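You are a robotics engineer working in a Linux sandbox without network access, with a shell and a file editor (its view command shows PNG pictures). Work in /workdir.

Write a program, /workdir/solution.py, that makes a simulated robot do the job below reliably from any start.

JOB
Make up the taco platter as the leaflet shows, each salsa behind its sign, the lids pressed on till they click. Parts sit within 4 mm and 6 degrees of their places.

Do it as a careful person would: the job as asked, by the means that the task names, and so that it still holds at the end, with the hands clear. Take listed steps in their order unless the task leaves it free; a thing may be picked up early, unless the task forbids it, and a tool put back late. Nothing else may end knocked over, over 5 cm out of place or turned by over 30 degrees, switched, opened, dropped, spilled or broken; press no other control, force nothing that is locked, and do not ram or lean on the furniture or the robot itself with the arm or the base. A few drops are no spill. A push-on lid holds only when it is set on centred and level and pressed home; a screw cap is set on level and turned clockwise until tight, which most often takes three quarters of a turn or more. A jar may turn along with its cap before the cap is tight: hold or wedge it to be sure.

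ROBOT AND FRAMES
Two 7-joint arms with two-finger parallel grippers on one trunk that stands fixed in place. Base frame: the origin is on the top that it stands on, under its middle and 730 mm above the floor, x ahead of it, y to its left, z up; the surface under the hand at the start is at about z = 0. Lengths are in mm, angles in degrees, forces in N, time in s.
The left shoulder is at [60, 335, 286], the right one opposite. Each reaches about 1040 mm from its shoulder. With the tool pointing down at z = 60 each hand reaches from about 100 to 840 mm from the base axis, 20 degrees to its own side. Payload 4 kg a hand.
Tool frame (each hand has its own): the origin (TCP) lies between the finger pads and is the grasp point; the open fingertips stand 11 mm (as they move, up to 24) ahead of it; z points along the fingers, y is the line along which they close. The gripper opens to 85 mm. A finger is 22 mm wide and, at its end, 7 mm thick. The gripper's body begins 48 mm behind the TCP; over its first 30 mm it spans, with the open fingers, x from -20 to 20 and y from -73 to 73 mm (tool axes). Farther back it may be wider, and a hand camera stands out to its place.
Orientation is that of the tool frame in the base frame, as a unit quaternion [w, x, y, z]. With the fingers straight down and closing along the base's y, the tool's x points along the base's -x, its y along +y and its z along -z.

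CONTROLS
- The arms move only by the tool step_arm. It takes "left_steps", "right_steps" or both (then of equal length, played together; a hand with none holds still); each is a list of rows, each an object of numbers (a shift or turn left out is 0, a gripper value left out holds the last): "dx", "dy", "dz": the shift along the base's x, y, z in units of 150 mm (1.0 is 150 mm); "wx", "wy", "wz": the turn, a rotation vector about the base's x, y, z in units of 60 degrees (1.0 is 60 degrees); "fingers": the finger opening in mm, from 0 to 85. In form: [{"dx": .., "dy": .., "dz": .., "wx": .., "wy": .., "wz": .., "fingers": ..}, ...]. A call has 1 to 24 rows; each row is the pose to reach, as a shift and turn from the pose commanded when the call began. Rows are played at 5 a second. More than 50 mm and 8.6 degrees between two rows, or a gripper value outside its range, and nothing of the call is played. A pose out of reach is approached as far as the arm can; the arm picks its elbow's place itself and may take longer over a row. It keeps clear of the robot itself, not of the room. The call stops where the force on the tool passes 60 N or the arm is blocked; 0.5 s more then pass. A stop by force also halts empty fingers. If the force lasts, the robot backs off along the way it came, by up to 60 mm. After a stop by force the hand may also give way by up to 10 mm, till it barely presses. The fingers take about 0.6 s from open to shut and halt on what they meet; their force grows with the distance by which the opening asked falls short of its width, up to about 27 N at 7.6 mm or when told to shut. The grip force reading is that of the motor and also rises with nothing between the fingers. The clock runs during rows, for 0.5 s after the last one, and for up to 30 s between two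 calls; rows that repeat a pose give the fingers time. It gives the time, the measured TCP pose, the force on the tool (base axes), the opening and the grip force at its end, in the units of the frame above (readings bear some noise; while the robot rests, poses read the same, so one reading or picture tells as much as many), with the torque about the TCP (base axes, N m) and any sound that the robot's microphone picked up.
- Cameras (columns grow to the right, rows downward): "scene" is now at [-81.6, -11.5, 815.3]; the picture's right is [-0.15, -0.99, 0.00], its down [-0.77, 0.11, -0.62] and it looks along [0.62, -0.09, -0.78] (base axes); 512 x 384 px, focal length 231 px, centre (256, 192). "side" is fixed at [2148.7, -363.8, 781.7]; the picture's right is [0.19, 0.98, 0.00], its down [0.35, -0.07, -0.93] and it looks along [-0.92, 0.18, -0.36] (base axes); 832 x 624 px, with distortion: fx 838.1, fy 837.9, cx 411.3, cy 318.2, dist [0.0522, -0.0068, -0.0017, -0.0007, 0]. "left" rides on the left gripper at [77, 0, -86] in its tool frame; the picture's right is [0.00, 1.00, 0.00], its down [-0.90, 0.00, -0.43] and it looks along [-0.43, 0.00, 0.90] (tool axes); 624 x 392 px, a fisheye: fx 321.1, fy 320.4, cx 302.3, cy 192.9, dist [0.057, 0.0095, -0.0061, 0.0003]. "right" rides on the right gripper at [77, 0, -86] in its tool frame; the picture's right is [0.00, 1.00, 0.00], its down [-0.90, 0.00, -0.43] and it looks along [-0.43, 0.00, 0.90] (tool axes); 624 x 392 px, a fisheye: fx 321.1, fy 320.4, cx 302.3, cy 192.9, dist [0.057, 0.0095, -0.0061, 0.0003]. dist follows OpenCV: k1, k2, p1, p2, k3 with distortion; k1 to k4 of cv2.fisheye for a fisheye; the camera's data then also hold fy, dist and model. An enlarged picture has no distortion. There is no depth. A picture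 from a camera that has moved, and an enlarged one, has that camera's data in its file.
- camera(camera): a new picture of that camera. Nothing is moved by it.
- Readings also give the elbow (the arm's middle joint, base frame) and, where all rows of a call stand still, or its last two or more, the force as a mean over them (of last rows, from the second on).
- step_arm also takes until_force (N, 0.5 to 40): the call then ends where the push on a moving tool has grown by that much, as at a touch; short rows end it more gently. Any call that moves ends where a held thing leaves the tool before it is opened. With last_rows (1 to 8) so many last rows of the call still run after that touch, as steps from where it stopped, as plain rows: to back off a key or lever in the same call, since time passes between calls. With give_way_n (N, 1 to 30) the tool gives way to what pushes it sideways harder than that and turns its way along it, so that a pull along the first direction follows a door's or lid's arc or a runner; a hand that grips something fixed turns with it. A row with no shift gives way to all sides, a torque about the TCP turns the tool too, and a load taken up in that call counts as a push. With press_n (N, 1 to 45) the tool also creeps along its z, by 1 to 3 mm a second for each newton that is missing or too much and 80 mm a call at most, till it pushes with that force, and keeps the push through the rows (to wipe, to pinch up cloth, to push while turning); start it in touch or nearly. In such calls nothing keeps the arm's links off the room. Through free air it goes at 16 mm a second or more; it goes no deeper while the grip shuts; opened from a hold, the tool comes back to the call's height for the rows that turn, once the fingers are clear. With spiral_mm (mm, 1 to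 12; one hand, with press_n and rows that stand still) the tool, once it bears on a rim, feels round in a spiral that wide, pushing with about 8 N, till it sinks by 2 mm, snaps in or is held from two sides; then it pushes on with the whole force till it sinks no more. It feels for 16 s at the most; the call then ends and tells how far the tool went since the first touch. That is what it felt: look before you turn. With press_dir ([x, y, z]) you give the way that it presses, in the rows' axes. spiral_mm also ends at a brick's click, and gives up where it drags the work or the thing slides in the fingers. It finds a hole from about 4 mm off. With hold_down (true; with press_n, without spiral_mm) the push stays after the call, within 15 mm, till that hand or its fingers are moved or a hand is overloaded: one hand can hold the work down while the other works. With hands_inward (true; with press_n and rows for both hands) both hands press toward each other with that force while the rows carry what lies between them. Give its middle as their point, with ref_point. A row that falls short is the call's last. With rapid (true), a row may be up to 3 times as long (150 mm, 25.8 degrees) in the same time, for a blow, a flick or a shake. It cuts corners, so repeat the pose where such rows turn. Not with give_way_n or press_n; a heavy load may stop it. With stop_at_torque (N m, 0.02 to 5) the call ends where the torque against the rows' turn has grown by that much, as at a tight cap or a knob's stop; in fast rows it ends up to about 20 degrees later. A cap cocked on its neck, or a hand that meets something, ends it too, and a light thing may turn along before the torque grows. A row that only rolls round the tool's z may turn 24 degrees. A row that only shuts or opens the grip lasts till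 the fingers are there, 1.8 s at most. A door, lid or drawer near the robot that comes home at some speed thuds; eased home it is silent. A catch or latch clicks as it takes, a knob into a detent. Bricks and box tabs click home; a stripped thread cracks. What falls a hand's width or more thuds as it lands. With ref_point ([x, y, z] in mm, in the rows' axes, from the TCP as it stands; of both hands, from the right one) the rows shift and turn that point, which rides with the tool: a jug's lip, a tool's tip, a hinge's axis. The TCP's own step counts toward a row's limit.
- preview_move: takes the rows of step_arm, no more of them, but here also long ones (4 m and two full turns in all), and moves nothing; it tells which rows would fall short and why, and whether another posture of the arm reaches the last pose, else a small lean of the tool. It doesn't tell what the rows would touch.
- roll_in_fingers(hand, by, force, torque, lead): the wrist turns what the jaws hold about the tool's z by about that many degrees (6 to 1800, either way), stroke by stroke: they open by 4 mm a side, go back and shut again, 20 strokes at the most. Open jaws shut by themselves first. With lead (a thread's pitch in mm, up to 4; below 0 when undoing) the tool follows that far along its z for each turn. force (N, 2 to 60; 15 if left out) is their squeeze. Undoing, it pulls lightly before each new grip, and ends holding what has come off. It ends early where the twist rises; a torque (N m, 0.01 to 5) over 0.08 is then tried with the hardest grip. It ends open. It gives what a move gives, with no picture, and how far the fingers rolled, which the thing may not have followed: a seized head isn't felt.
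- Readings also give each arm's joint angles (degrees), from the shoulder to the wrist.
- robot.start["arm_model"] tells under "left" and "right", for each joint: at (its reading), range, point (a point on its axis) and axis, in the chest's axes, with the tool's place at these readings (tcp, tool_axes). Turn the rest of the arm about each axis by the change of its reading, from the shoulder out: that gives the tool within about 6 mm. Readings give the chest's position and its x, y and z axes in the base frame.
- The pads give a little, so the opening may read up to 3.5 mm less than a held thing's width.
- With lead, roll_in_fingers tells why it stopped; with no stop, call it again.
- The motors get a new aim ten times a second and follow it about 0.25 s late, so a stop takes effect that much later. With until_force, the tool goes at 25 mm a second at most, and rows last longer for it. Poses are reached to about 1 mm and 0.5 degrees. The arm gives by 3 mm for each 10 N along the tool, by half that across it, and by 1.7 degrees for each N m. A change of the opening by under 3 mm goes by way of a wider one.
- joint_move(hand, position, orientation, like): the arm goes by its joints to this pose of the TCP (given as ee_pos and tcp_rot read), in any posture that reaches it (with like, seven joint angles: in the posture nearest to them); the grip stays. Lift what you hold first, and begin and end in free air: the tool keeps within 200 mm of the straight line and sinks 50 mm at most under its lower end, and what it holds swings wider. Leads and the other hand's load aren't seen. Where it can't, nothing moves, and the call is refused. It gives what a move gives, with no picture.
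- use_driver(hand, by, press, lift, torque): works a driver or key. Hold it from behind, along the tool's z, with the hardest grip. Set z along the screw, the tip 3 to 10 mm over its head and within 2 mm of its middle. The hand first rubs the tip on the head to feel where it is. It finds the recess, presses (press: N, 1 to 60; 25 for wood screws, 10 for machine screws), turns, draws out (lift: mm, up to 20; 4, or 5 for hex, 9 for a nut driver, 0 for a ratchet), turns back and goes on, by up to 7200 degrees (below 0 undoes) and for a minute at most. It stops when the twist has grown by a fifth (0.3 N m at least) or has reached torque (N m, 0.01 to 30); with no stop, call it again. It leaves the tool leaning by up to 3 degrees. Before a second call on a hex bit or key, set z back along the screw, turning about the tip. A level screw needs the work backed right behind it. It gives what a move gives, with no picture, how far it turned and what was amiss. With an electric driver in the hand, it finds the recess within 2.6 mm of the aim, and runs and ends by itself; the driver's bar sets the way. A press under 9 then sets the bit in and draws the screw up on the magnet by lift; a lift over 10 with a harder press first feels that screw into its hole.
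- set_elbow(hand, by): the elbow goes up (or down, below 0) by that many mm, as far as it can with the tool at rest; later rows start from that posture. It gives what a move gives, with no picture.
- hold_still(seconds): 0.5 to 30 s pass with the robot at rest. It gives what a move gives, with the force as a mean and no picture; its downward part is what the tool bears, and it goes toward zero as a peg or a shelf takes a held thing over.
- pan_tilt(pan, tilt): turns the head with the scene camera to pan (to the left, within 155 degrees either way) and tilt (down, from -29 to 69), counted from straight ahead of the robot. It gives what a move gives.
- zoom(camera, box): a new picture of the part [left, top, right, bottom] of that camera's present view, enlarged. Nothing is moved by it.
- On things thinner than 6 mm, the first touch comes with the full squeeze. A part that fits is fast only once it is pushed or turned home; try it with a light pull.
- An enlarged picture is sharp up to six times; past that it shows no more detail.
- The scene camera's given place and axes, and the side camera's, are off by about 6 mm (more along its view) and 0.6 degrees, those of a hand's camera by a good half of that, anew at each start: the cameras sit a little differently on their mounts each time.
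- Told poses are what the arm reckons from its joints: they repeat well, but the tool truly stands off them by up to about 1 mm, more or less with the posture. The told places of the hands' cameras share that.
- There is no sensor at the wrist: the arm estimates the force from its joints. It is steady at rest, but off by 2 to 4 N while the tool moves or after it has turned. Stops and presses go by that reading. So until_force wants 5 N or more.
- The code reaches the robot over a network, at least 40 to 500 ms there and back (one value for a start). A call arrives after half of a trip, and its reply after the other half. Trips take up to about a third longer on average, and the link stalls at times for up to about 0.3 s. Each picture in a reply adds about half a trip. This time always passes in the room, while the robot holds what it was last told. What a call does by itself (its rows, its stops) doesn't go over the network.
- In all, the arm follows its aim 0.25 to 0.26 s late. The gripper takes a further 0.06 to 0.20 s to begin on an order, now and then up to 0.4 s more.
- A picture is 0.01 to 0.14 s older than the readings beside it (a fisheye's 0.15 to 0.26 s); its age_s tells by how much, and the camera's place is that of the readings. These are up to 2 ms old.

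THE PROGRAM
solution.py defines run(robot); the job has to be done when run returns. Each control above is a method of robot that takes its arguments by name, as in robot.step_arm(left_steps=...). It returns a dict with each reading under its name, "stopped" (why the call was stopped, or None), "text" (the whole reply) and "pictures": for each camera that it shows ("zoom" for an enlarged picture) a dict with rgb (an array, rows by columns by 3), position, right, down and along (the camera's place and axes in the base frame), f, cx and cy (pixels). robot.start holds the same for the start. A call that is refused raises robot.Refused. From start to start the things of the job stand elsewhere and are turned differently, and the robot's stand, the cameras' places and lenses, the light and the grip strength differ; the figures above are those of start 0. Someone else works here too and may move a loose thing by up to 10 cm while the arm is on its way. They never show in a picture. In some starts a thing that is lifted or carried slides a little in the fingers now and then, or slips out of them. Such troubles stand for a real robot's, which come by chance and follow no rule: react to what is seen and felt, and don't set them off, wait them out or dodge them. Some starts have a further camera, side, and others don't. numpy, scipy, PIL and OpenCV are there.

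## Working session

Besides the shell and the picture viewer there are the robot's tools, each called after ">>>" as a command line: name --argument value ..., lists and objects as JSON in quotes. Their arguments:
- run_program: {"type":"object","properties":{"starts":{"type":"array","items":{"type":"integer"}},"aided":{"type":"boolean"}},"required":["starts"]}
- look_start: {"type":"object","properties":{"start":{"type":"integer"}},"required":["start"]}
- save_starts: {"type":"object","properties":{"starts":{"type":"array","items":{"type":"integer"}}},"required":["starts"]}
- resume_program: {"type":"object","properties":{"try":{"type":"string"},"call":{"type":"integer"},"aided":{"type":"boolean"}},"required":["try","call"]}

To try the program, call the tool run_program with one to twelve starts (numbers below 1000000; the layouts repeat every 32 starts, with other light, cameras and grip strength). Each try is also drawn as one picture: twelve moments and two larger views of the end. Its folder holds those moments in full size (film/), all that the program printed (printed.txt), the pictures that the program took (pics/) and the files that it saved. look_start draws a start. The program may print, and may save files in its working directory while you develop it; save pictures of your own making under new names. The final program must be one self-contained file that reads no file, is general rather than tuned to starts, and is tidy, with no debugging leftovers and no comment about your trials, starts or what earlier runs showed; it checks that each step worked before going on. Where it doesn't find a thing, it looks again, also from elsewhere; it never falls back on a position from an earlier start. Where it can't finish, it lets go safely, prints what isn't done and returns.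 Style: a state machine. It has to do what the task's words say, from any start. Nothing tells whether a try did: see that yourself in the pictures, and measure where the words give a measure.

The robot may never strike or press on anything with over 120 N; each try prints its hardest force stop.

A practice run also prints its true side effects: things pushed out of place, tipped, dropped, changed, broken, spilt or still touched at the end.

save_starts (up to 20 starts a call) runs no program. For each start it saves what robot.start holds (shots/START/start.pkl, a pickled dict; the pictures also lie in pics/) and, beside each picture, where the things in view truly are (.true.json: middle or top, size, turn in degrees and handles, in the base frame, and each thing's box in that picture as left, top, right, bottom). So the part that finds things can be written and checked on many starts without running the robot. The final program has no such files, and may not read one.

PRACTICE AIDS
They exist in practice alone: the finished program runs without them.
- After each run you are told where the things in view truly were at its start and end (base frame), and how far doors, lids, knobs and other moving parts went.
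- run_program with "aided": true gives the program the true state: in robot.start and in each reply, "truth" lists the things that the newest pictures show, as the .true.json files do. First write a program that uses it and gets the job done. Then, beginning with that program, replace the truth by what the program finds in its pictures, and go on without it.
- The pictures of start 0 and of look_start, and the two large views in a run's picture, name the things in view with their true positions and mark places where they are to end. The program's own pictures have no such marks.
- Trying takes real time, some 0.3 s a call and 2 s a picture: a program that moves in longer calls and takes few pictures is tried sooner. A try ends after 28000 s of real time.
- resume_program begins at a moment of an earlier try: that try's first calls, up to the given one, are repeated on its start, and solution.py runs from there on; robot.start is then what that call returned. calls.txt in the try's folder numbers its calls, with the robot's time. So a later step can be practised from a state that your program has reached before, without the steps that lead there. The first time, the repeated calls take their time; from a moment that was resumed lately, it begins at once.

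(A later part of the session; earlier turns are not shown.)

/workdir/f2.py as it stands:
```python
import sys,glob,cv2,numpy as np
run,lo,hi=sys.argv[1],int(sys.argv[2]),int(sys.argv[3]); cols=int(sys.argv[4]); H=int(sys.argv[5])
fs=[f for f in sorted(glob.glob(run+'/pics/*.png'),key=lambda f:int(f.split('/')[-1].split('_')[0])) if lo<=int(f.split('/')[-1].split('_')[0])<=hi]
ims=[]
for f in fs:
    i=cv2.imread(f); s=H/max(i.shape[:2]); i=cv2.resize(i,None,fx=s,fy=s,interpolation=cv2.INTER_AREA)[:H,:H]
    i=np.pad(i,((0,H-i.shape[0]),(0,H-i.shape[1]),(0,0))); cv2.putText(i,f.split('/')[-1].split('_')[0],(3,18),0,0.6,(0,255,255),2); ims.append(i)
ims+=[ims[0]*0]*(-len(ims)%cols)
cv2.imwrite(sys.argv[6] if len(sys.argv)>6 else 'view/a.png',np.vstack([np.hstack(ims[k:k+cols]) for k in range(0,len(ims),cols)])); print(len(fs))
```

```bash
cd /workdir; python f2.py runs/046_start215 360 700 10 190; cat src/h_porter.py
```

```text
62


# ---------------------------------------------------------------- taking and placing

def misfit(thing, seat):
    """How far a thing is from a seat, as a share of what is accepted."""
    pose = thing.kind.turned_like(thing.pose, seat)
    shift = np.linalg.norm(carry(pose, thing.kind.middle) - carry(seat, thing.kind.middle))
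    return max(shift / 3.0, angle_apart(pose, seat) / 4.0)


class Porter:
    """Carries one thing to one place.

    `held` is the thing's pose in the tool frame while it is gripped; `skew` takes the board to where
    the arm finds it in its posture over the place.
    """

    def __init__(self, scout, thing, place, grip, failed):
        self.scout, self.world, self.hand = scout, scout.world, grip.hand
        self.thing, self.kind, self.place, self.grip, self.failed = thing, place.kind, place, grip, failed
        self.held = self.origin = self.seat = None
        self.skew = np.eye(4)

    @property
    def load(self):
        return carry(self.held, self.kind.corners)

    @property
    def holding(self):
        return self.held is not None and self.kind.width - self.kind.squeeze + 1.2 < self.hand.opening < self.kind.width + 4

    def replan(self):
        return plan_grip([self.hand], self.thing, self.place.pose(self.world), self.world.solids(self.thing), self.failed)

    def approach(self):
        """Measures the thing from two sides and ends above it, with the grip that suits it then."""
        thing, kind, world, hand = self.thing, self.kind, self.world, self.hand
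        if thing.kind is not kind:
            thing.fall(kind)
        self.scout.engage(hand)
        tool = thing.pose @ spin(self.grip.take_spin) @ self.grip.hold
        leans = np.clip(-lean_and_yaw(tool[:3, :3])[0][1], -10, 30) + np.array([0, -12, 12])
        world.travel(hand, world.vantage(hand, thing.middle, 190 + 0.6 * kind.radius, None, leans, 14.0, tool), fingers=85)
        far = hand.look(thing.surroundings(30))
        measure(thing, [far], world)
        for _ in range(3):
            grip = self.replan()
            if grip is None:
                raise Setback(f"the {kind.title} cannot be gripped as planned")
            self.grip, planned = grip, thing.pose
            hand.set_fingers(kind.width + 2 * grip.take_gap)
            world.travel(hand, over(thing.pose @ spin(grip.take_spin) @ grip.hold))
            measure(thing, [far, hand.look(thing.surroundings(15))], world)
            if misfit(thing, planned) < 2.5:
                break
        self.origin = thing.pose = thing.pose @ spin(grip.take_spin)

    def take(self):
        self.hand.move(over(self.thing.pose @ self.grip.hold))
        self.close_on()
        self.rise(self.load)
        self.check_grip()

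    def close_on(self):
        """Goes in gently, sees that the thing is between the fingers and grips it.

        For a flat thing it feels for the bench first, so that the closing fingertips brush it.
        """
        thing, kind, hand = self.thing, self.kind, self.hand
        goal = thing.pose @ self.grip.hold
        hand.feel(7.0, (goal, 5.0))
        if np.linalg.norm(step_between(goal, hand.tool)[:3]) > 3.5:
            raise Setback(f"the fingers met something at the {kind.title}")
        if kind.floor < 1:
            hand.trim(goal)
            hand.set_fingers(kind.width + 6)
            hand.feel(5.5, (shifted(goal, -6 * Z), 1.2))
            goal[2, 3] = max(hand.tool[2, 3] + 0.5, goal[2, 3] - 2.5)
        hand.trim(goal)
        shot = self.world.masked(hand.look(thing.surroundings(10)), thing)
        if edge_support(kind.outline, [shot], fit(kind.outline, [shot], thing.pose, (2, 2, 2, 2, 2, 2), (3, 2, 1.5, 1)))[0] < 0.25:
            raise Setback(f"the {kind.title} is not between the fingers")
        hand.set_fingers(kind.width - kind.squeeze)
        self.held = inverse(hand.tool) @ thing.pose
        self.held[1, 3] = inverse(self.grip.hold)[1, 3]
        self.check_grip()

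    def check_grip(self):
        if not self.holding:
            raise Setback(f"the {self.kind.title} is not in the grip")

    def rise(self, load=None):
        """Goes straight up till all is clear of the bench, or as far as the arm reaches."""
        hand = self.hand
        start, clear = hand.tool, shifted(hand.tool, 18 * Z)
        top = shifted(clear, max(1.0, over(start, load)[2, 3] - clear[2, 3]) * Z)
        limit = max(1.0, hand.strain(clear))
        hand.run(hand.between(start, clear, 7.0) + [pose for pose in hand.between(clear, top, 16.0) if hand.strain(pose) <= limit])

    def see_load(self, shot):
        """Finds how the thing sits in the fingers, in which it may have slid."""
        outline, start, axes = self.kind.gripped(self.hand.opening), shot.tool @ self.held, shot.tool[:3, :3]
        options = []
        for spread, reaches, doubt in (((0.6, 0.5, 0.5, 0.4, 0.5, 0.5), (1.5, 1, 1), 0.0),
                                       ((2, 0.5, 3, 1.0, 5, 1.0), (4, 3, 2, 1.5, 1, 1), 0.04),
                                       ((8, 0.5, 8, 1.0, 14, 1.0), (12, 10, 8, 6, 4, 3, 2, 1.5, 1, 1), 0.1)):
            pose = fit(outline, [shot], start, spread, reaches, axes)
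            options.append((edge_support(outline, [shot], pose)[0] - doubt, pose))
        support, pose = max(options, key=lambda option: option[0])
        if support < 0.25:
            raise Setback(f"the {self.kind.title} sits badly in the fingers")
        self.held, self.thing.pose = inverse(shot.tool) @ pose, pose

    def see_place(self, shots):
        """Finds the place anew from the board and its landmark, as this camera sees them from here."""
        world, landmark = self.world, self.place.landmark and self.place.landmark.thing

        def refit(outline, start, spread, *ignored):
            views = [world.masked(shot, self.thing, *ignored) for shot in shots]
            for view in views if self.kind is not LID else ():
                view.blinds += [solid.planes for solid in Thing(self.kind, view.tool @ self.held).solids()]
            pose = fit(outline, views, start, spread, (3, 2, 1.5, 1, 0.8))
            support, count = edge_support(outline, views, pose)
            return (pose if support > 0.25 else start), (support > 0.25 or count < 40)

        pose, seen = refit(BOARD, world.board, (2, 2, 0.7, 0.15, 0.15, 0.5))
        self.skew = pose @ inverse(world.board)
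        if landmark:
            pose, seen_too = refit(landmark.kind.outline, self.skew @ landmark.pose, (1.5, 1.5, 0.5, 0.15, 0.15, 0.4), landmark)
            seen = seen or seen_too
        if not seen and self.place.name != "stopover":
            raise Setback(f"the place of the {self.place.name} is not seen where it was")
        return pose @ self.place.offset

    def tool_for(self, seat, across=0.0):
        """The tool's pose when the thing is in a seat, or a little beside it."""
        return seat @ frame(across * X) @ inverse(self.held)

    def hover(self, across):
        """Brings the thing close above its seat, by what the camera shows of both."""
        thing, hand, shots = self.thing, self.hand, []
        for _ in range(4):
            self.check_grip()
            shots.append(hand.look(np.vstack([Thing(self.kind, pose).surroundings(45) for pose in (self.seat, hand.tool @ self.held)])))
            self.see_load(shots[-1])
            self.seat = self.see_place(shots[-2:]) @ spin(self.grip.put_spin)
            self.held = inverse(shots[-1].tool) @ self.kind.turned_like(thing.pose, self.seat)
            goal = shifted(self.tool_for(self.seat, across), (self.place.lip + 4) * Z)
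            off = np.linalg.norm(carry(shots[-1].tool, self.load) - carry(goal, self.load), axis=1).max()
            if off > 0.5:
                hand.move(goal, pace=15.0)
                hand.trim(goal)
            if off < 1.2:
                break

    def put(self):
        """Carries the thing over and lowers it until it is felt to rest in its seat."""
        hand, world = self.hand, self.world
        self.seat, hand.rig.sounds = self.place.pose(world) @ spin(self.grip.put_spin), ""
        world.travel(hand, over(self.tool_for(self.seat), self.load), load=self.load, ignored=[self.thing])
        for across in self.kind.gropes + (0.0, 0.0):
            self.hover(across)
            goal = self.tool_for(self.seat, across)
            hand.feel(5.5, (shifted(goal, 3 * Z), 3.0), (shifted(goal, -9 * Z), 1.2))
            self.check_grip()
            if self.clicked or hand.tool[2, 3] - goal[2, 3] < min(0.55 * self.place.lip, 6.0) and self.press_home(goal):
                return
            hand.move(shifted(goal, (self.place.lip + 4) * Z), pace=6.0)
        raise Setback(f"the {self.kind.title} does not go into its place")

    @property
    def clicked(self):
        """Whether a lid has been heard to snap onto its cup."""
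        return self.kind is LID and self.seat is not None and any(word in self.hand.rig.sounds for word in ("snap", "click"))

    def press_home(self, goal):
        """Presses a lid until it clicks; other things need no pressing."""
        if self.kind is not LID or self.place.landmark is None:
            return True
        for force in (8.0, 14.0, 22.0, 32.0):
            if not self.clicked:
                self.hand.feel(force, (shifted(goal, -(8 + 0.6 * force) * Z), 1.5))
        return self.clicked

    def let_go(self):
        hand = self.hand
        if self.held is not None:
            self.thing.pose, self.held = hand.tool @ self.held, None
            hand.set_fingers(max(hand.opening + 6, self.kind.width + 2 * self.grip.put_gap))
        self.rise()

    def release(self):
        """Lets go and returns whether the thing is seen to stay in its seat."""
        thing, hand = self.thing, self.hand
        self.let_go()
        thing.pose = thing.seat = self.kind.turned_like(self.seat, self.place.pose(self.world))
        if not self.clicked:
            measure(thing, [hand.look(thing.surroundings(25))], self.world)
        seated = misfit(thing, self.seat) < 1
        thing.pose, thing.seat = inverse(self.skew) @ thing.pose, inverse(self.skew) @ thing.seat
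        thing.restore()
        return seated

    def put_back(self):
        """Sets the thing down where it was taken."""
        if self.origin is None:
            raise Setback("it came from the other hand")
        hand = self.hand
        for goal in [self.tool_for(self.origin, across) for across in self.kind.gropes]:
            self.rise(self.load)
            self.world.travel(hand, over(goal), load=self.load, ignored=[self.thing])
            hand.trim(over(goal))
            hand.feel(5.5, (shifted(goal, 14 * Z), 5.0), (shifted(goal, -6 * Z), 2.0))
            if hand.tool[2, 3] - goal[2, 3] < 6 or not self.holding:
                break
        self.let_go()

    def set_down(self):
        """Lowers the thing onto whatever is under it."""
        hand = self.hand
        hand.feel(5.5, (shifted(hand.tool, -(carry(hand.tool, self.load)[:, 2].min() + 4) * Z), 4.0))
        self.let_go()


class Giver(Porter):
    """Picks up a fallen thing and hands it over, so that the other hand holds it the right way up."""

    def __init__(self, scout, thing, place, grip, failed, handover):
        super().__init__(scout, thing, place, grip, failed)
        self.kind, self.handover, self.taker = handover.kind, handover, None

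    def replan(self):
        return self.handover.pick(self.thing, self.failed)

    def present(self):
        """Holds the thing out to the other hand, and returns the grip for that hand."""
        for _ in range(2):
            self.see_load(self.hand.look(Thing(self.kind, self.hand.tool @ self.held).surroundings(25)))
            grip, tool = self.handover.catch(inverse(self.held))
            if grip is None:
                raise Setback(f"the {self.kind.title} cannot be handed over as it sits in the fingers")
            self.world.travel(self.hand, tool, load=self.load, ignored=[self.thing])
            self.check_grip()
        self.thing.pose = self.hand.tool @ self.held
        return grip

    def hand_over(self):
        """Has the other hand grip the thing; if that fails, that hand leaves again and this one still holds it."""
        thing, world, grip = self.thing, self.world, self.present()
        other = grip.hand
        thing.restore()
        thing.pose = thing.pose @ spin(grip.take_spin)
        taker = Porter(self.scout, thing, self.place, grip, self.failed)
        world.other_hand = gripper_solids(self.hand.tool, self.hand.opening + 3)
        try:
            world.travel(other, drawn_back(thing.pose @ grip.hold), fingers=taker.kind.width + 2 * grip.take_gap)
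            taker.close_on()
        except Setback:
            self.withdraw(taker)
            raise
        finally:
            world.other_hand = []
        return taker

    def withdraw(self, porter):
        """Opens one of the two hands and takes it away from the other."""
        porter.held = None
        porter.hand.set_fingers(porter.kind.width + 2 * Handover.GAP)
        porter.hand.move(drawn_back(porter.hand.tool), pace=12.0)
        self.scout.park(porter.hand)
```

View /workdir/view/a.png

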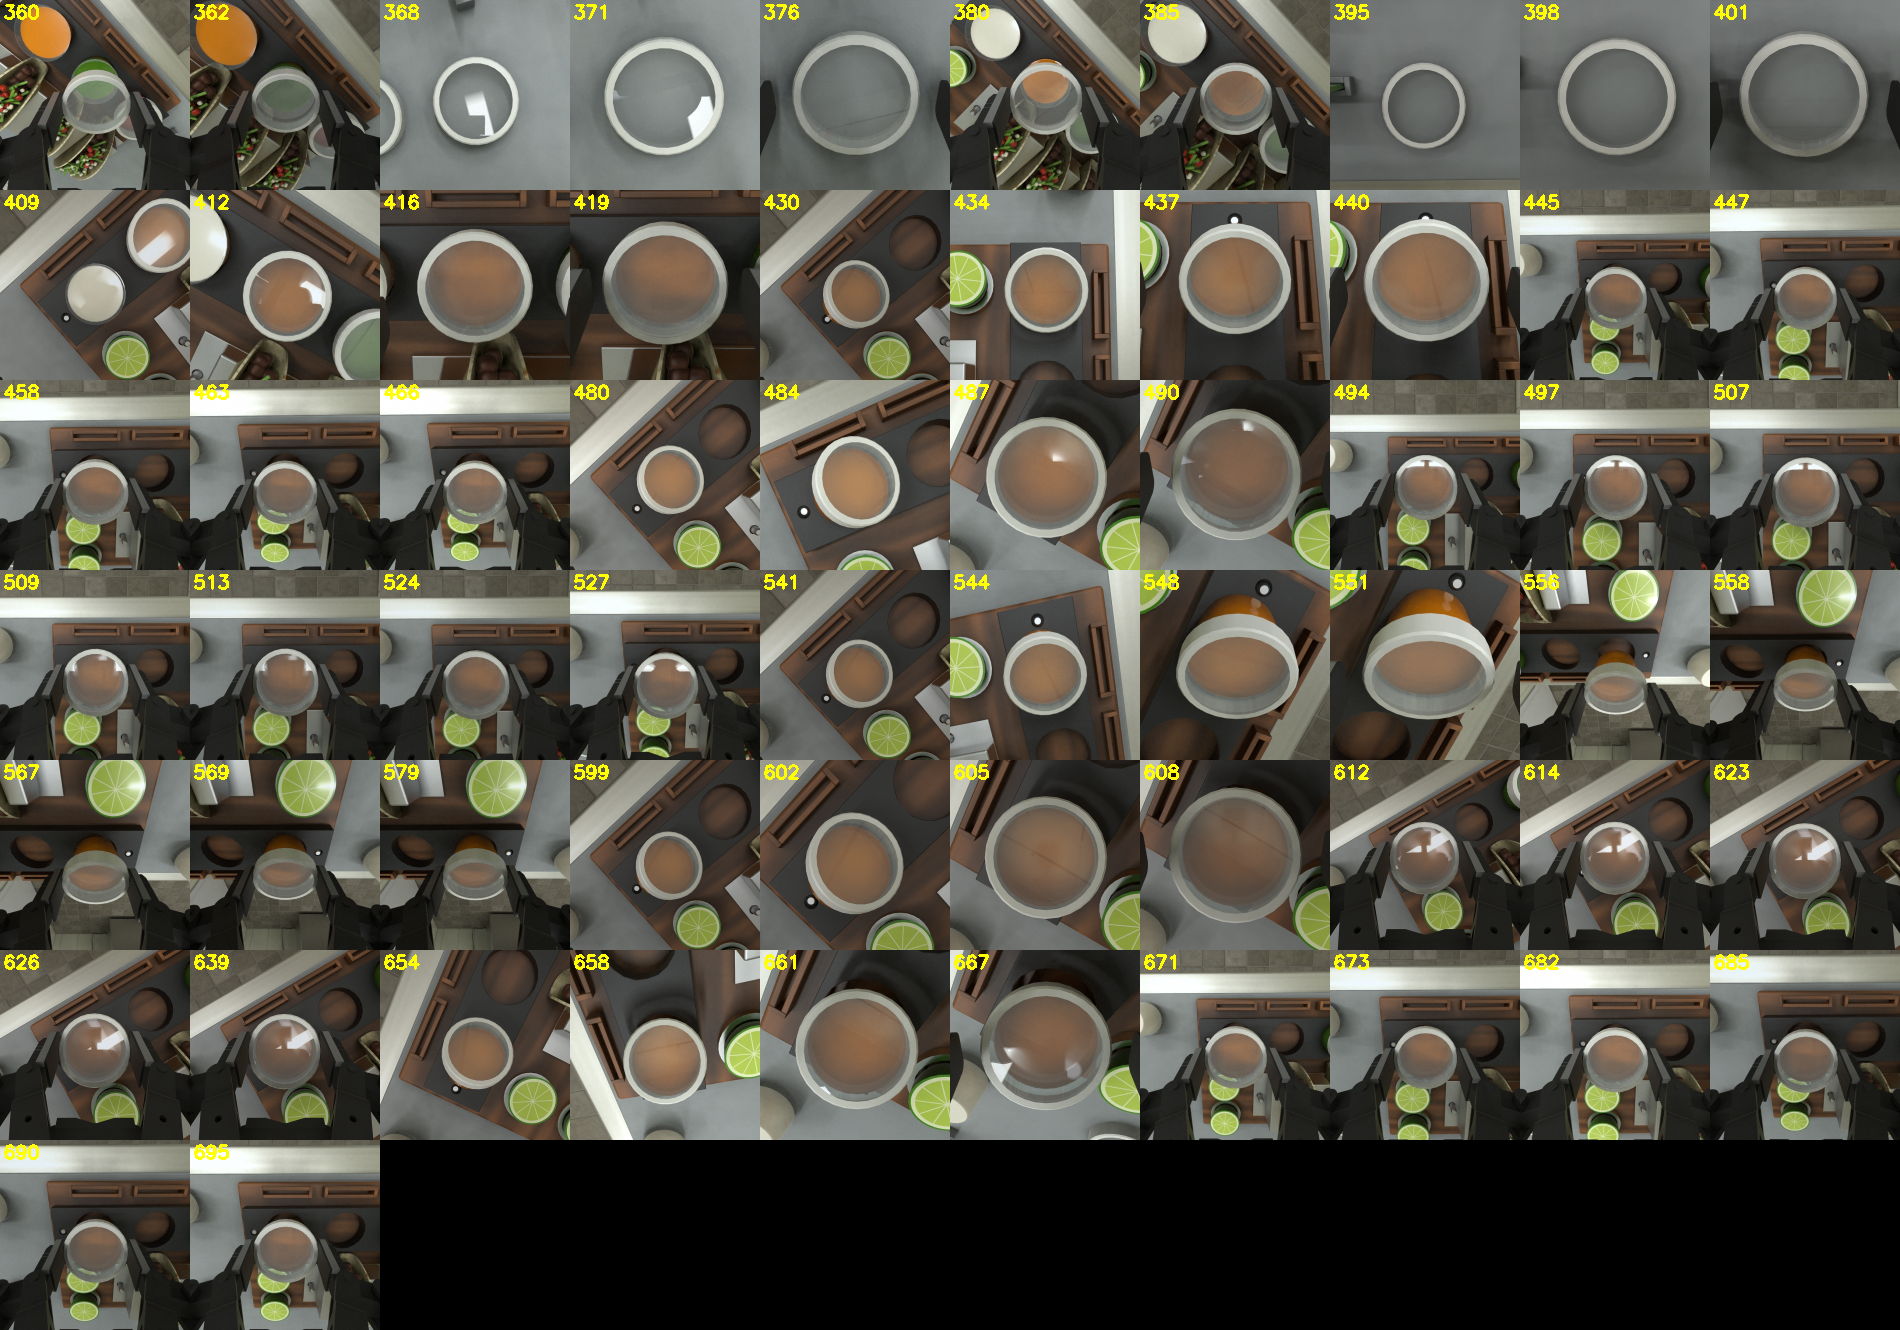

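```bash
cd /workdir; cat src/f_survey.py; cat src/e_world.py
```

```text
# ---------------------------------------------------------------- getting to know the bench

KIT = [(RACK, 1), (RAIL, 1), (TACO, 3), (LIME, 2), (LID, 4)] + [(kind, 1) for kind in (*CUPS.values(), *SIGNS.values())]
SURVEY_YAWS = ((-20, 0, 20), (-80, -60, 60, 80), (-130, -110, 110, 130))


class Scout:
    """Moves the hand cameras about to calibrate them and to find things."""

    def __init__(self, rig):
        self.rig = rig
        self.world = None
        self.order = None
        self.working = None
        self.calibrated = []
        self.misses = 0

    def find_bench(self):
        shot = Shot(self.rig.robot.start["pictures"]["scene"])
        for hand in self.rig.hands.values():
            hand.move(shifted(hand.tool, max(0.0, 335 - hand.tool[2, 3]) * Z), fingers=85)
        board = find_board([shot])
        for pan in (0, 20, -20):
            if board is None:
                self.rig.call("pan_tilt", pan=pan, tilt=50)
                shots = [Shot(self.rig.call("camera", camera="scene")["pictures"]["scene"])]
                board = find_board(shots + [hand.look() for hand in self.rig.hands.values()])
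        if board is None:
            raise Setback("the serving board is not in sight")
        self.world = World(board)

    def park(self, hand):
        self.world.travel(hand, frame((470, hand.outward * 372, 335), aimed(0.0)), fingers=85)

    def back_off(self):
        """Takes the working hand up out of trouble and parks it."""
        hand = self.working
        hand.play(hand.through([shifted(hand.tool, np.clip(260 - hand.tool[2, 3], 1, 80) * Z)], 20.0))
        self.park(hand)

    def engage(self, hand):
        """Makes room for a hand by parking the other."""
        if self.working is not hand:
            self.park(next(other for other in self.rig.hands.values() if other is not hand))
            self.working = hand

    def calibrate(self, hand):
        """Finds how the camera truly sits on the hand, from views of the board all round."""
        self.engage(hand)
        world, out, shots = self.world, hand.outward, []
        for x, y, yaw, lean in ((-120, 150, -135, 0), (-70, -10, -75, 0), (-140, -40, -10, 18), (-90, 190, 55, 0)):
            pose = frame(world.on_bench(x, out * y, 245), aimed(out * yaw, lean))
            while hand.strain(pose) > 0.5 and np.linalg.norm(pose[:2, 3] - hand.shoulder[:2]) > 450:
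                pose = shifted(pose, -10 * heading(hand.bearing(pose)))
            world.travel(hand, pose, fingers=85)
            shots.append(hand.look(carry(world.board, box_corners((-115, 115), (-175, 175), (0,)))))
        support, board, mount = fit_mount(shots, world.board)
        if support < 0.5:
            raise Setback(f"the {hand.side} camera could not make out the board")
        hand.mount[:] = mount
        self.agree(hand, frame(np.r_[board[:2, 3], BOARD_TOP], turn(Z, azimuth(board[:3, 0]))))
        greys = [grey for grey in (balance(shot, world) for shot in shots) if grey is not None]
        if greys:
            hand.gains = hand.gains * 128 / np.median(greys, axis=0)

    def agree(self, hand, board):
        """Takes the board as the first hand finds it, and shifts the second hand's readings to match."""
        if self.calibrated:
            hand.offset = self.world.board[:3, 3] - board[:3, 3]
            hand.aim = shifted(hand.aim, hand.offset)
            board = stepped(board, step_between(board, self.world.board) * (1, 1, 1, 0.5, 0.5, 0.5))
        self.world.board = board
        self.calibrated.append(hand)

    def read_leaflet(self, hand):
        self.engage(hand)
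        for x, y in ((-160, 0), (-130, 70), (-130, -70), (-100, 0)):
            self.world.travel(hand, frame(self.world.on_bench(x, y, 250), aimed(0.0, -8.0)), fingers=85)
            found = find_leaflet(hand.look(), self.world)
            if found:
                self.world.leaflet, self.order = found
                return
        raise Setback("the leaflet could not be read")

    def view_area(self, centre, half, distance, yaws=None):
        hand = self.rig.hands["left" if centre[1] > self.world.board[1, 3] else "right"]
        self.engage(hand)
        self.world.travel(hand, self.world.vantage(hand, centre, distance, yaws), fingers=85)
        return hand.look(centre + box_corners((-half[0], half[0]), (-half[1], half[1]), (0,)))

    def missing(self, kind):
        return dict(KIT)[kind] - sum(thing.kind is kind for thing in self.world.things)

    def enter(self, plans, upset, witnesses=()):
        """Adds the missing things that the plans show, and that the witnesses' pictures bear out."""
        world = self.world
        for kind in [kind for kind, _ in KIT if self.missing(kind)]:
            found = detect(kind, plans, world, self.missing(kind), world.solids(), upset)
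            if witnesses:
                found = [settle(kind, [world.masked(shot) for shot in witnesses], pose, world) for _, pose in found[:6]]
            things = [(merit, Thing(kind, kind.turned_like(pose, world.board))) for merit, pose in found if merit > 0]
            looks = self.missing(kind) + 2
            for merit, thing in sorted(things, key=lambda option: self.doubt(option[1]) - option[0]):
                if self.missing(kind) and world.vacant(thing, world.solids()):
                    sure = merit - self.doubt(thing) > 0.2
                    looks -= not sure
                    if sure or looks >= 0 and self.confirm(thing) and world.vacant(thing, world.solids()):
                        world.things.append(thing)

    def confirm(self, thing):
        """Whether a closer look bears out a thing that was seen only faintly; each vain search lowers the bar."""
        try:
            shot = self.view_area(thing.middle, np.full(2, thing.kind.radius + 25), 215 + 0.6 * thing.kind.radius)
            if measure(thing, [shot], self.world) > 0.12 - 0.04 * self.misses:
                return True
        except Setback as setback:
            print(f"Second look: {setback}.")
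        self.world.doubts.append(thing.middle)
        return False

    def doubt(self, thing):
        return 0.15 * sum(np.linalg.norm(thing.middle - point) < 30 for point in self.world.doubts)

    def take_stock(self, yaws, upset=False):
        """Looks over the bench for whatever is missing, which may have been `upset` by a fall."""
        centres = [self.world.on_bench(x, y, MAT_TOP) for x, y in AREAS]
        shots = [self.view_area(centre, AREA_HALF, 400.0, yaws) for centre in centres]
        self.enter([Plan(shot, centre, AREA_HALF + 60, MAT_TOP / 2) for shot, centre in zip(shots, centres)], upset)

    def look_round(self, point):
        """Looks from two sides for whatever is missing near a point, on the bench or on top of other things."""
        centre, half = np.r_[point[:2], MAT_TOP], np.full(2, 165.0)
        shots = [self.view_area(centre, half, 330.0)]
        yaw = lean_and_yaw(shots[0].tool[:3, :3])[1]
        shots.append(self.view_area(centre, half, 330.0, yaw + np.array([-100, -80, -60, 60, 80, 100])))
        self.enter([Plan(shot, centre, half + 40, level) for shot in shots for level in (6.0, 34.0, 62.0)], True, shots)

    def clutter(self, side):
        """Points, as balls, where the mat on one side of the board does not look bare."""
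        centre, half = self.world.on_bench(-60, side * 240, MAT_TOP), np.array([200.0, 250.0])
        plan = Plan(self.view_area(centre, half, 430.0, (-20, 0, 20)), centre, half, MAT_TOP)
        rough = (plan.strength((0, 0, 0)).max(0) > 0.45) | (plan.pooled(~plan.seen) > 0)
        rough[[0, -1]] = rough[:, [0, -1]] = True
        points = plan.low + np.argwhere(rough) * plan.CELL
        return np.column_stack([points, np.full(len(points), MAT_TOP + 18), np.zeros(len(points))])


# ---------------------------------------------------------------- the bench and what is on it

# Extents about the board's middle: (x from, x to), (y from, y to).
BENCH = ((-430.0, 160.0), (-575.0, 548.0))
MAT = ((-240.0, 130.0), (-470.0, 465.0))
COUNTER_Y, COUNTER_TOP = 564.0, 175.0
AREAS = [(x, y) for y in (-370.0, 0.0, 360.0) for x in (-250.0, 10.0)]
AREA_HALF = np.array([175.0, 215.0])
REACHES = (6, 5, 4, 3, 2, 1.5, 1, 1)


class Solid:
    """A convex obstacle. `slack` is how much nearer than usual the fingers may come to it."""

    def __init__(self, planes, corners, slack=0.0):
        self.planes, self.slack = planes, slack
        self.low, self.high = corners.min(0), corners.max(0)

    @classmethod
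    def around(cls, corners, slack=0.0):
        return cls(hull_planes(corners), corners, slack)


def clearance(solids, balls, enough=40.0):
    """The smallest gap between the balls (x, y, z, radius) and the solids, up to `enough`."""
    least = enough
    for solid in solids:
        outside = np.maximum(solid.low - balls[:, :3], balls[:, :3] - solid.high).max(1) - balls[:, 3]
        near = outside < least - solid.slack
        if near.any():
            gaps = (balls[near, :3] @ solid.planes[:, :3].T + solid.planes[:, 3]).max(1) - balls[near, 3]
            least = min(least, float(np.maximum(gaps, outside[near]).min()) + solid.slack)
    return least


def carry_balls(matrix, balls):
    return np.column_stack([carry(matrix, balls[:, :3]), balls[:, 3]])


def gripper_solids(tool, *openings):
    """A gripper with its wrist and its camera, as an obstacle for the other."""
    hulls = [hull for opening in openings for hull in gripper_hulls(opening, 0.0)]
    hulls += [drum_corners([(46, -310), (46, -75)]), box_corners((30, 102), (-48, 48), (-124, -84))]
    return [Solid.around(carry(tool, hull)) for hull in hulls]


class Thing:
    """A loose part: where it was last seen, where it was last set down, and the place that it fills."""

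    def __init__(self, kind, pose):
        self.kind, self.pose = kind, pose
        self.seat = self.place = None

    @property
    def middle(self):
        return carry(self.pose, self.kind.middle)

    @property
    def tilt(self):
        return angle_between(self.pose[:3, 2], Z)

    @property
    def foot(self):
        return float(carry(self.pose, self.kind.corners)[:, 2].min())

    def fall(self, kind):
        """Takes a thing that has tipped over as one of a fallen kind."""
        self.kind, self.pose, self.seat = kind, kind.like(self.pose), None
        return self

    def fallen_forms(self):
        """A copy of it for each fallen kind that suits how it lies."""
        forms = [Thing(self.kind, self.pose).fall(kind) for kind in FALLEN if kind.proper is self.kind]
        return [form for form in forms if self.tilt > 25 and form.tilt < 50]

    def restore(self):
        if isinstance(self.kind, Fallen):
            self.kind, self.pose, self.seat = self.kind.proper, self.pose @ self.kind.own, None

    def surroundings(self, margin):
        corners = carry(self.pose, self.kind.corners)
        return np.vstack([corners + margin * way for way in (X, -X, Y, -Y)])

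    def solids(self):
        moved = inverse(self.pose)
        return [Solid(planes @ moved, carry(self.pose, hull)) for planes, hull in zip(self.kind.planes, self.kind.hulls)]


class World:
    """What is known of the bench, and the ways through the air above it."""

    def __init__(self, board):
        self.board = board
        self.leaflet = None
        self.things = []
        self.holders = []
        self.doubts = []
        self.other_hand = []

    def forget(self, thing):
        """Strikes a thing off, and remembers that it could not be taken where it seemed to be."""
        if thing in self.things:
            self.things.remove(thing)
            self.doubts.append(thing.middle)

    def note_holders(self):
        """Remembers the holders in which the signs stand on the mat, since they stay behind."""
        for thing in self.things:
            if thing.kind in SIGNS.values() and thing.tilt < 15 and self.level_under(thing.middle) == MAT_TOP:
                holder = frame((*thing.pose[:2, 3], MAT_TOP), turn(Z, azimuth(thing.pose[:3, 0])))
                self.holders.append(Solid.around(carry(holder, box_corners((-6.5, 6.5), (-30, 30), (0, SLOT_HEIGHT)))))

    def on_board(self, x, y, z=0.0):
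        return self.board @ frame((x, y, z))

    def on_bench(self, x, y, height=0.0):
        return carry(self.board, (x, y, height - BOARD_TOP))

    def level_under(self, point, margin=0.0):
        """The height of what a thing rests on at a point, with the mat taken as wider by a margin."""
        x, y, _ = carry(inverse(self.board), point)
        if abs(x) < 110 and abs(y) < 170:
            return BOARD_TOP
        return MAT_TOP if all(low - margin < value < high + margin for value, (low, high) in zip((x, y), MAT)) else 0.0

    def fixtures(self):
        def block(x, y, z, slack=0.0):
            return Solid.around(carry(self.board, box_corners(x, y, np.array(z) - BOARD_TOP)), slack)

        solids = [block((-900, BENCH[0][1]), BENCH[1], (-40, 0), 3.0),
                  block(*MAT, (-40, MAT_TOP), 3.0),
                  block((-110, 110), (-170, 170), (-40, BOARD_TOP), 3.0),
                  block((SLOT_X - 6.5, SLOT_X + 6.5), (-142, 142), (0, BOARD_TOP + SLOT_HEIGHT)),
                  block((-1200, 900), (-900, BENCH[1][0]), (-40, 1500), -4.0),
                  block((-1200, 260), (COUNTER_Y, 1200), (-40, COUNTER_TOP), -4.0),
                  block((-1200, 260), (COUNTER_Y + 45, 1200), (-40, COUNTER_TOP + 100), -4.0)]
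        if self.leaflet is None:
            solids.append(block((-520, -300), (-330, 330), (0, 265)))
        else:
            card = carry(self.leaflet, box_corners((0,), (-212, 212), (0, 300)))
            solids.append(Solid.around(np.vstack([card, card * (1, 1, 0) - (0, 0, 5)]), -4.0))
        return solids

    def movables(self, *ignored):
        return self.other_hand + [solid for thing in self.things if thing not in ignored for solid in thing.solids()]

    def solids(self, *ignored):
        return self.fixtures() + self.holders + self.movables(*ignored)

    def vacant(self, thing, solids):
        """Whether a thing would lie on the bench with its core clear of the solids."""
        x, y, _ = carry(inverse(self.board), thing.middle)
        level = self.level_under(thing.middle, 8.0)
        rise, berth = (16, 1) if level == BOARD_TOP else (12, 9)
        foot = max(thing.foot, level)
        core = [(foot + rise, berth), (max(foot + rise, thing.middle[2]), berth), (foot + thing.middle[2] - thing.foot, -3)]
        solids = [solid for solid in solids if solid not in self.holders]
        free = clearance(solids, np.array([(*thing.middle[:2], z, radius) for z, radius in core], float)) > 0
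        return free and BENCH[0][0] < x < BENCH[0][1] and BENCH[1][0] < y < BENCH[1][1]

    def masked(self, shot, *ignored):
        """The shot with the known things, apart from the ignored ones, as blinds."""
        shot = copy.copy(shot)
        shot.blinds = shot.blinds + [solid.planes for solid in self.movables(*ignored)]
        return shot

    def travel(self, hand, goal, fingers=None, load=None, ignored=()):
        """Takes the tool to a pose, with the elbow up and the joints unwound for a long way."""
        hand.lift_elbow()
        if hand.wound and np.linalg.norm(goal[:2, 3] - hand.tool[:2, 3]) > 130:
            self.unwind(hand, fingers, load, ignored)
        self.glide(hand, goal, fingers, load, ignored)
        hand.lift_elbow()

    def unwind(self, hand, *burden):
        """Takes the tool high over the bench, or straight up where the joints forbid that, and into the plain posture."""
        bearing = -hand.outward * np.clip(-hand.outward * hand.bearing(hand.tool), 10, 40)
        try:
            self.glide(hand, hand.raised(bearing, 345), *burden)
        except Setback:
            hand.play(hand.through([shifted(hand.tool, max(370 - hand.tool[2, 3], 1) * Z)], 20.0))
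        hand.lift_elbow()
        for inward, reach in ((15, 420), (25, 460), (5, 440), (35, 400)):
            with contextlib.suppress(Setback):
                if hand.wound and hand.tool[2, 3] > 250:
                    hand.unwind(hand.raised(-hand.outward * inward, reach))

    def glide(self, hand, goal, fingers, load, ignored):
        """Takes the tool to a pose by the lowest clear way. `load` is points held, in the tool frame."""
        start, solids = hand.tool, self.solids(*ignored)
        body = np.vstack([gripper_balls(opening) for opening in {hand.opening, hand.opening if fingers is None else fingers}])
        if load is not None:
            body = np.vstack([body, np.column_stack([load, np.zeros(len(load))])])

        def room(poses):
            return clearance(solids, np.vstack([part for pose in poses for part in (carry_balls(pose, body), hand.arm_balls(pose))]))

        if room([goal]) < -5:
            raise Setback(f"no room for the {hand.side} hand")
        wanted = min(10.0, room([start]) - 1, room([goal]) - 1)
        limit = max(1.0, hand.strain(start), hand.strain(goal)) + 0.1
        x, y, _ = carry(inverse(self.board), (start[:3, 3] + goal[:3, 3]) / 2)
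        open_air = self.on_bench(np.clip(x, -140, -40), np.clip(y, -400, 400), min(start[2, 3], goal[2, 3]))
        detours = [[], [frame(start[:3, 3], goal[:3, :3])], [frame(goal[:3, 3], start[:3, :3])],
                   [frame(open_air, start[:3, :3]), frame(open_air, goal[:3, :3])]]
        best = (-np.inf, None)
        for lift, detour in sorted(itertools.product((0, 15, 30, 50, 75, 105, 140, 190, 260), range(4)),
                                   key=lambda option: option[0] + 35 * option[1]):
            level = min(start[2, 3], goal[2, 3]) + lift
            way = [shifted(pose, max(level - pose[2, 3], 0) * Z) for pose in [start] + detours[detour] + [goal]] + [goal]
            way = [pose for before, pose in zip([start] + way, way) if not np.allclose(before, pose, atol=1e-3)] or [goal]
            poses = hand.through(way, 20.0)
            merit = min(room(poses), wanted) - 40 * max(0.0, max(hand.strain(pose) for pose in poses) - limit)
            best = max(best, (merit, way), key=lambda option: option[0])
            if merit >= wanted:
                break
        if room(hand.through(best[1], 20.0)) < min(wanted, 0.0) - 2:
            raise Setback(f"no clear way for the {hand.side} hand")
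        hand.move(*best[1], fingers=fingers)

    def vantage(self, hand, target, distance, yaws=None, leans=(-12, 0, 12, 24, 36), above=9.0, like=None):
        """The handiest clear tool pose from which the camera sees a point, turned `like` the present one or another."""
        solids, body, like = self.solids(), gripper_balls(85.0), hand.tool if like is None else like
        yaws = lean_and_yaw(like[:3, :3])[1] + np.arange(-180, 180, 20) if yaws is None else yaws

        def cost(option):
            pose, lean = option
            turning = abs(hand.twist(pose) - hand.twist(like))
            room = clearance(solids, np.vstack([carry_balls(pose, body), hand.arm_balls(pose)]))
            return (100 * max(0.0, hand.strain(pose) - 0.6) + 2 * max(0.0, 25 - room) + 0.1 * turning + 0.1 * abs(lean)
                    + 0.3 * max(0.0, 14 - hand.slope(pose)))

        return min(((hand.viewpoint(target, distance, yaw, lean, above), lean) for yaw in yaws for lean in leans), key=cost)[0]


def find_board(shots):
    """The board's rough pose: the best fit of its rectangle to the wood colour in a picture."""
    cell, best = 4.0, (0.0, None)
    x, y = np.meshgrid(np.arange(200, 1000, cell), np.arange(-600, 600, cell), indexing="ij")
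    for shot in shots:
        pixels = shot.project(np.stack([x, y, np.full_like(x, BOARD_TOP)], -1))
        rgb, seen = shot.sample(pixels, 0.7), shot.holds(pixels)
        grey = np.median(rgb[seen], axis=0)
        wood = np.float32(has_colour(rgb / grey * 128, "wood") & seen)
        for yaw in np.arange(-20, 21, 2.0):
            grid = np.stack(np.meshgrid(*[np.arange(-60, 61) * cell] * 2, indexing="ij"), -1)
            outside = (np.abs(grid @ turn(Z, yaw)[:2, :2]) - (110, 170)).max(-1)
            kernel = np.float32((outside <= 0) * 1.0 - (outside > 0) * (outside < 30))
            score = cv2.filter2D(wood, -1, kernel / (outside <= 0).sum(), borderType=cv2.BORDER_CONSTANT)
            at = np.unravel_index(np.argmax(score), score.shape)
            if score[at] > best[0]:
                best = (score[at], frame((x[at], y[at], BOARD_TOP), turn(Z, yaw)))
    return best[1] if best[0] > 0.45 else None


def fit_mount(shots, near):
    """Fits the board and the shots' shared camera mount from several guesses. Returns the best (support, board, mount)."""
    attitudes = [spin(azimuth(near[:3, 0]) + k) for k in range(-4, 5)]
    searches = [Plan(shot, near[:3, 3], 220.0, BOARD_TOP).search(BOARD, attitudes, 30) for shot in shots]
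    starts = [start for search in searches for _, _, start in itertools.islice(search, 1)]
    mount, options = shots[0].mount, []
    for start in starts + [near]:
        board = fit(BOARD, shots, start, (8, 8, 0.1, 0.02, 0.02, 2), (8, 6, 5, 4, 3, 2, 2, 1.2, 1, 0.8),
                    mount_spread=(3, 3, 3, 0.4, 0.4, 0.4))
        options.append((edge_support(BOARD, shots, board)[0], board, mount.copy()))
        mount[:] = np.eye(4)
    return max(options, key=lambda option: option[0])


def balance(shot, world):
    """Colour gains that make the mat around the board a middle grey."""
    ring = [world.on_bench(-130, y, MAT_TOP) for y in range(-200, 201, 25)]
    ring += [world.on_bench(x, y, MAT_TOP) for x in range(-110, 111, 20) for y in (-195, 190)]
    ring = np.array(ring)[unblocked(shot, np.array(ring))]
    return np.median(shot.sample(shot.project(ring), 1.5), axis=0) if len(ring) > 8 else None


def judge(kind, shots, pose):
    """How well the pictures bear out a thing at a pose; above zero it counts as seen."""
    edges, count = edge_support(kind.outline, shots, pose)
    if count < 24:
        return -1.0
    return edges - kind.least_support - 1.5 * max(0.0, 0.7 - colour_support(kind.outline, shots, pose))


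def settle(kind, shots, start, world):
    """Fits a thing that rests somewhere, preferring it level on the bench. Returns its merit and its pose."""
    free = fit(kind.outline, shots, start, (8, 8, 6, 10, 10, 6), REACHES)
    tilt, nearest = angle_between(free[:3, 2], Z), min((0.0, MAT_TOP, BOARD_TOP), key=lambda z: abs(z - free[2, 3]))
    options = [(0.14 if tilt < 7 and abs(free[2, 3] - nearest) < 7 else 0.04, free)]
    if tilt < 25:
        top = carry(free, kind.height * Z)
        sight, expected = top - shots[-1].camera[:3, 3], world.level_under(top)
        for level in {expected, nearest}:
            foot = top + sight * (level + kind.height - top[2]) / sight[2] - kind.height * Z
            if abs(level - free[2, 3]) < 18:
                pose = frame(foot, turn_between(free[:3, 2], Z) @ free[:3, :3])
                options.append((0.06 * (level != expected), fit(kind.outline, shots, pose, (8, 8, 0.5, 0.3, 0.3, 6), REACHES[2:])))
    doubt, merit, pose = max(((doubt, judge(kind, shots, pose), pose) for doubt, pose in options),
                             key=lambda option: option[1] - option[0])
    return merit - min(doubt, 0.04), kind.righted(pose, shots[-1])


def detect(kind, plans, world, count, solids, upset):
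    """The likeliest things of a kind that the plans show clear of the solids, as (merit, pose)."""
    found = []
    for tilt in kind.tilts(upset):
        searches = [plan.search(kind.outline, kind.attitudes(tilt), min(0.6 * kind.radius, 25)) for plan in plans]
        starts = ((shot, start) for _, shot, start in heapq.merge(*searches, key=lambda option: -option[0])
                  if world.vacant(Thing(kind, start), solids))
        found += [settle(kind, [shot], start, world) for shot, start in itertools.islice(starts, 2 * count + 2)]
    found = [(merit, pose) for merit, pose in found if merit > 0 and -12 < Thing(kind, pose).foot < 90]
    return sorted(found, key=lambda option: -option[0])


def measure(thing, shots, world):
    """Finds a thing anew close to where it is thought to be; the last picture has to show it. Returns the merit."""
    kind, shots = thing.kind, [world.masked(shot, thing) for shot in shots]
    options = [settle(kind, shots, thing.pose, world)]
    for rock in kind.rocks if thing.seat is not None else ():
        start = thing.seat @ frame(rotation=turn(Y, rock))
        pose = fit(kind.outline, shots, start, kind.sway, REACHES[2:] if rock else (8,) + REACHES, thing.seat[:3, :3])
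        options.append((judge(kind, shots, pose) + 0.1, pose))
    if max(merit for merit, _ in options) < 0.2:
        plan = Plan(shots[-1], thing.middle, kind.radius + 35, thing.foot)
        options += [settle(kind, shots, pose, world) for _, pose in detect(kind, [plan], world, 1, [], upset=True)[:3]]
    merit, pose = max(options, key=lambda option: option[0])
    if min(merit + 0.1 * (len(shots) > 1), judge(kind, shots[-1:], pose) + 0.05) < 0:
        raise Setback(f"the {kind.title} is not seen where it was")
    thing.pose = kind.turned_like(pose, thing.pose)
    return merit


def find_leaflet(shot, world):
    """The leaflet's pose and its order of salsas, or None where they cannot be made out."""
    def posed(x, y, yaw):
        return frame(world.on_bench(x, y, 3.0), world.board[:3, :3] @ turn(Z, yaw) @ turn(Y, -LEAFLET_LEAN))

    grey = cv2.GaussianBlur(shot.rgb.mean(2), (0, 0), 2.0)
    offsets = LEAFLET.inward * np.sign(LEAFLET.tint[:, :1]) * 7.0
    shifts = np.array([(x, y, 0) for x in np.arange(-420, -200, 7.0) for y in np.arange(-200, 201, 7.0)])
    options = []
    for yaw in np.arange(-30, 31, 3.0):
        light, dark = (shot.project(carry(posed(0, 0, yaw), LEAFLET.point + way * offsets)
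                                    + (shifts @ world.board[:3, :3].T)[:, None]).astype(np.float32) for way in (1, -1))
        step = cv2.remap(grey, light, None, cv2.INTER_LINEAR) - cv2.remap(grey, dark, None, cv2.INTER_LINEAR)
        score = (np.clip(step, -40, 40) * (shot.holds(light) & shot.holds(dark))).mean(1)
        options.append((score.max(), yaw, shifts[np.argmax(score)]))
    for _, yaw, shift in sorted(options, key=lambda option: -option[0])[:3]:
        pose = fit(LEAFLET, [shot], posed(shift[0], shift[1], yaw), (15, 15, 2, 0.3, 1, 5), (14, 10, 7, 5, 3, 2, 2))
        cups = carry(pose, DRAWN_CUPS)
        if edge_support(LEAFLET, [shot], pose)[0] < 0.4 or not unblocked(shot, cups).all():
            continue
        colours = shot.sample(shot.project(cups), 1.5)
        colours /= colours.sum(1, keepdims=True)
        inks = np.array([(0.52, 0.26, 0.22), (0.33, 0.44, 0.23), (0.48, 0.34, 0.18), (0.34, 0.34, 0.32)])
        gaps = np.linalg.norm(colours[:, None] - inks, axis=2)
        places, salsas = linear_sum_assignment(gaps)
        if gaps[places, salsas].max() < 0.11:
            return pose, [SALSAS[k] for k in salsas]
    return None
```

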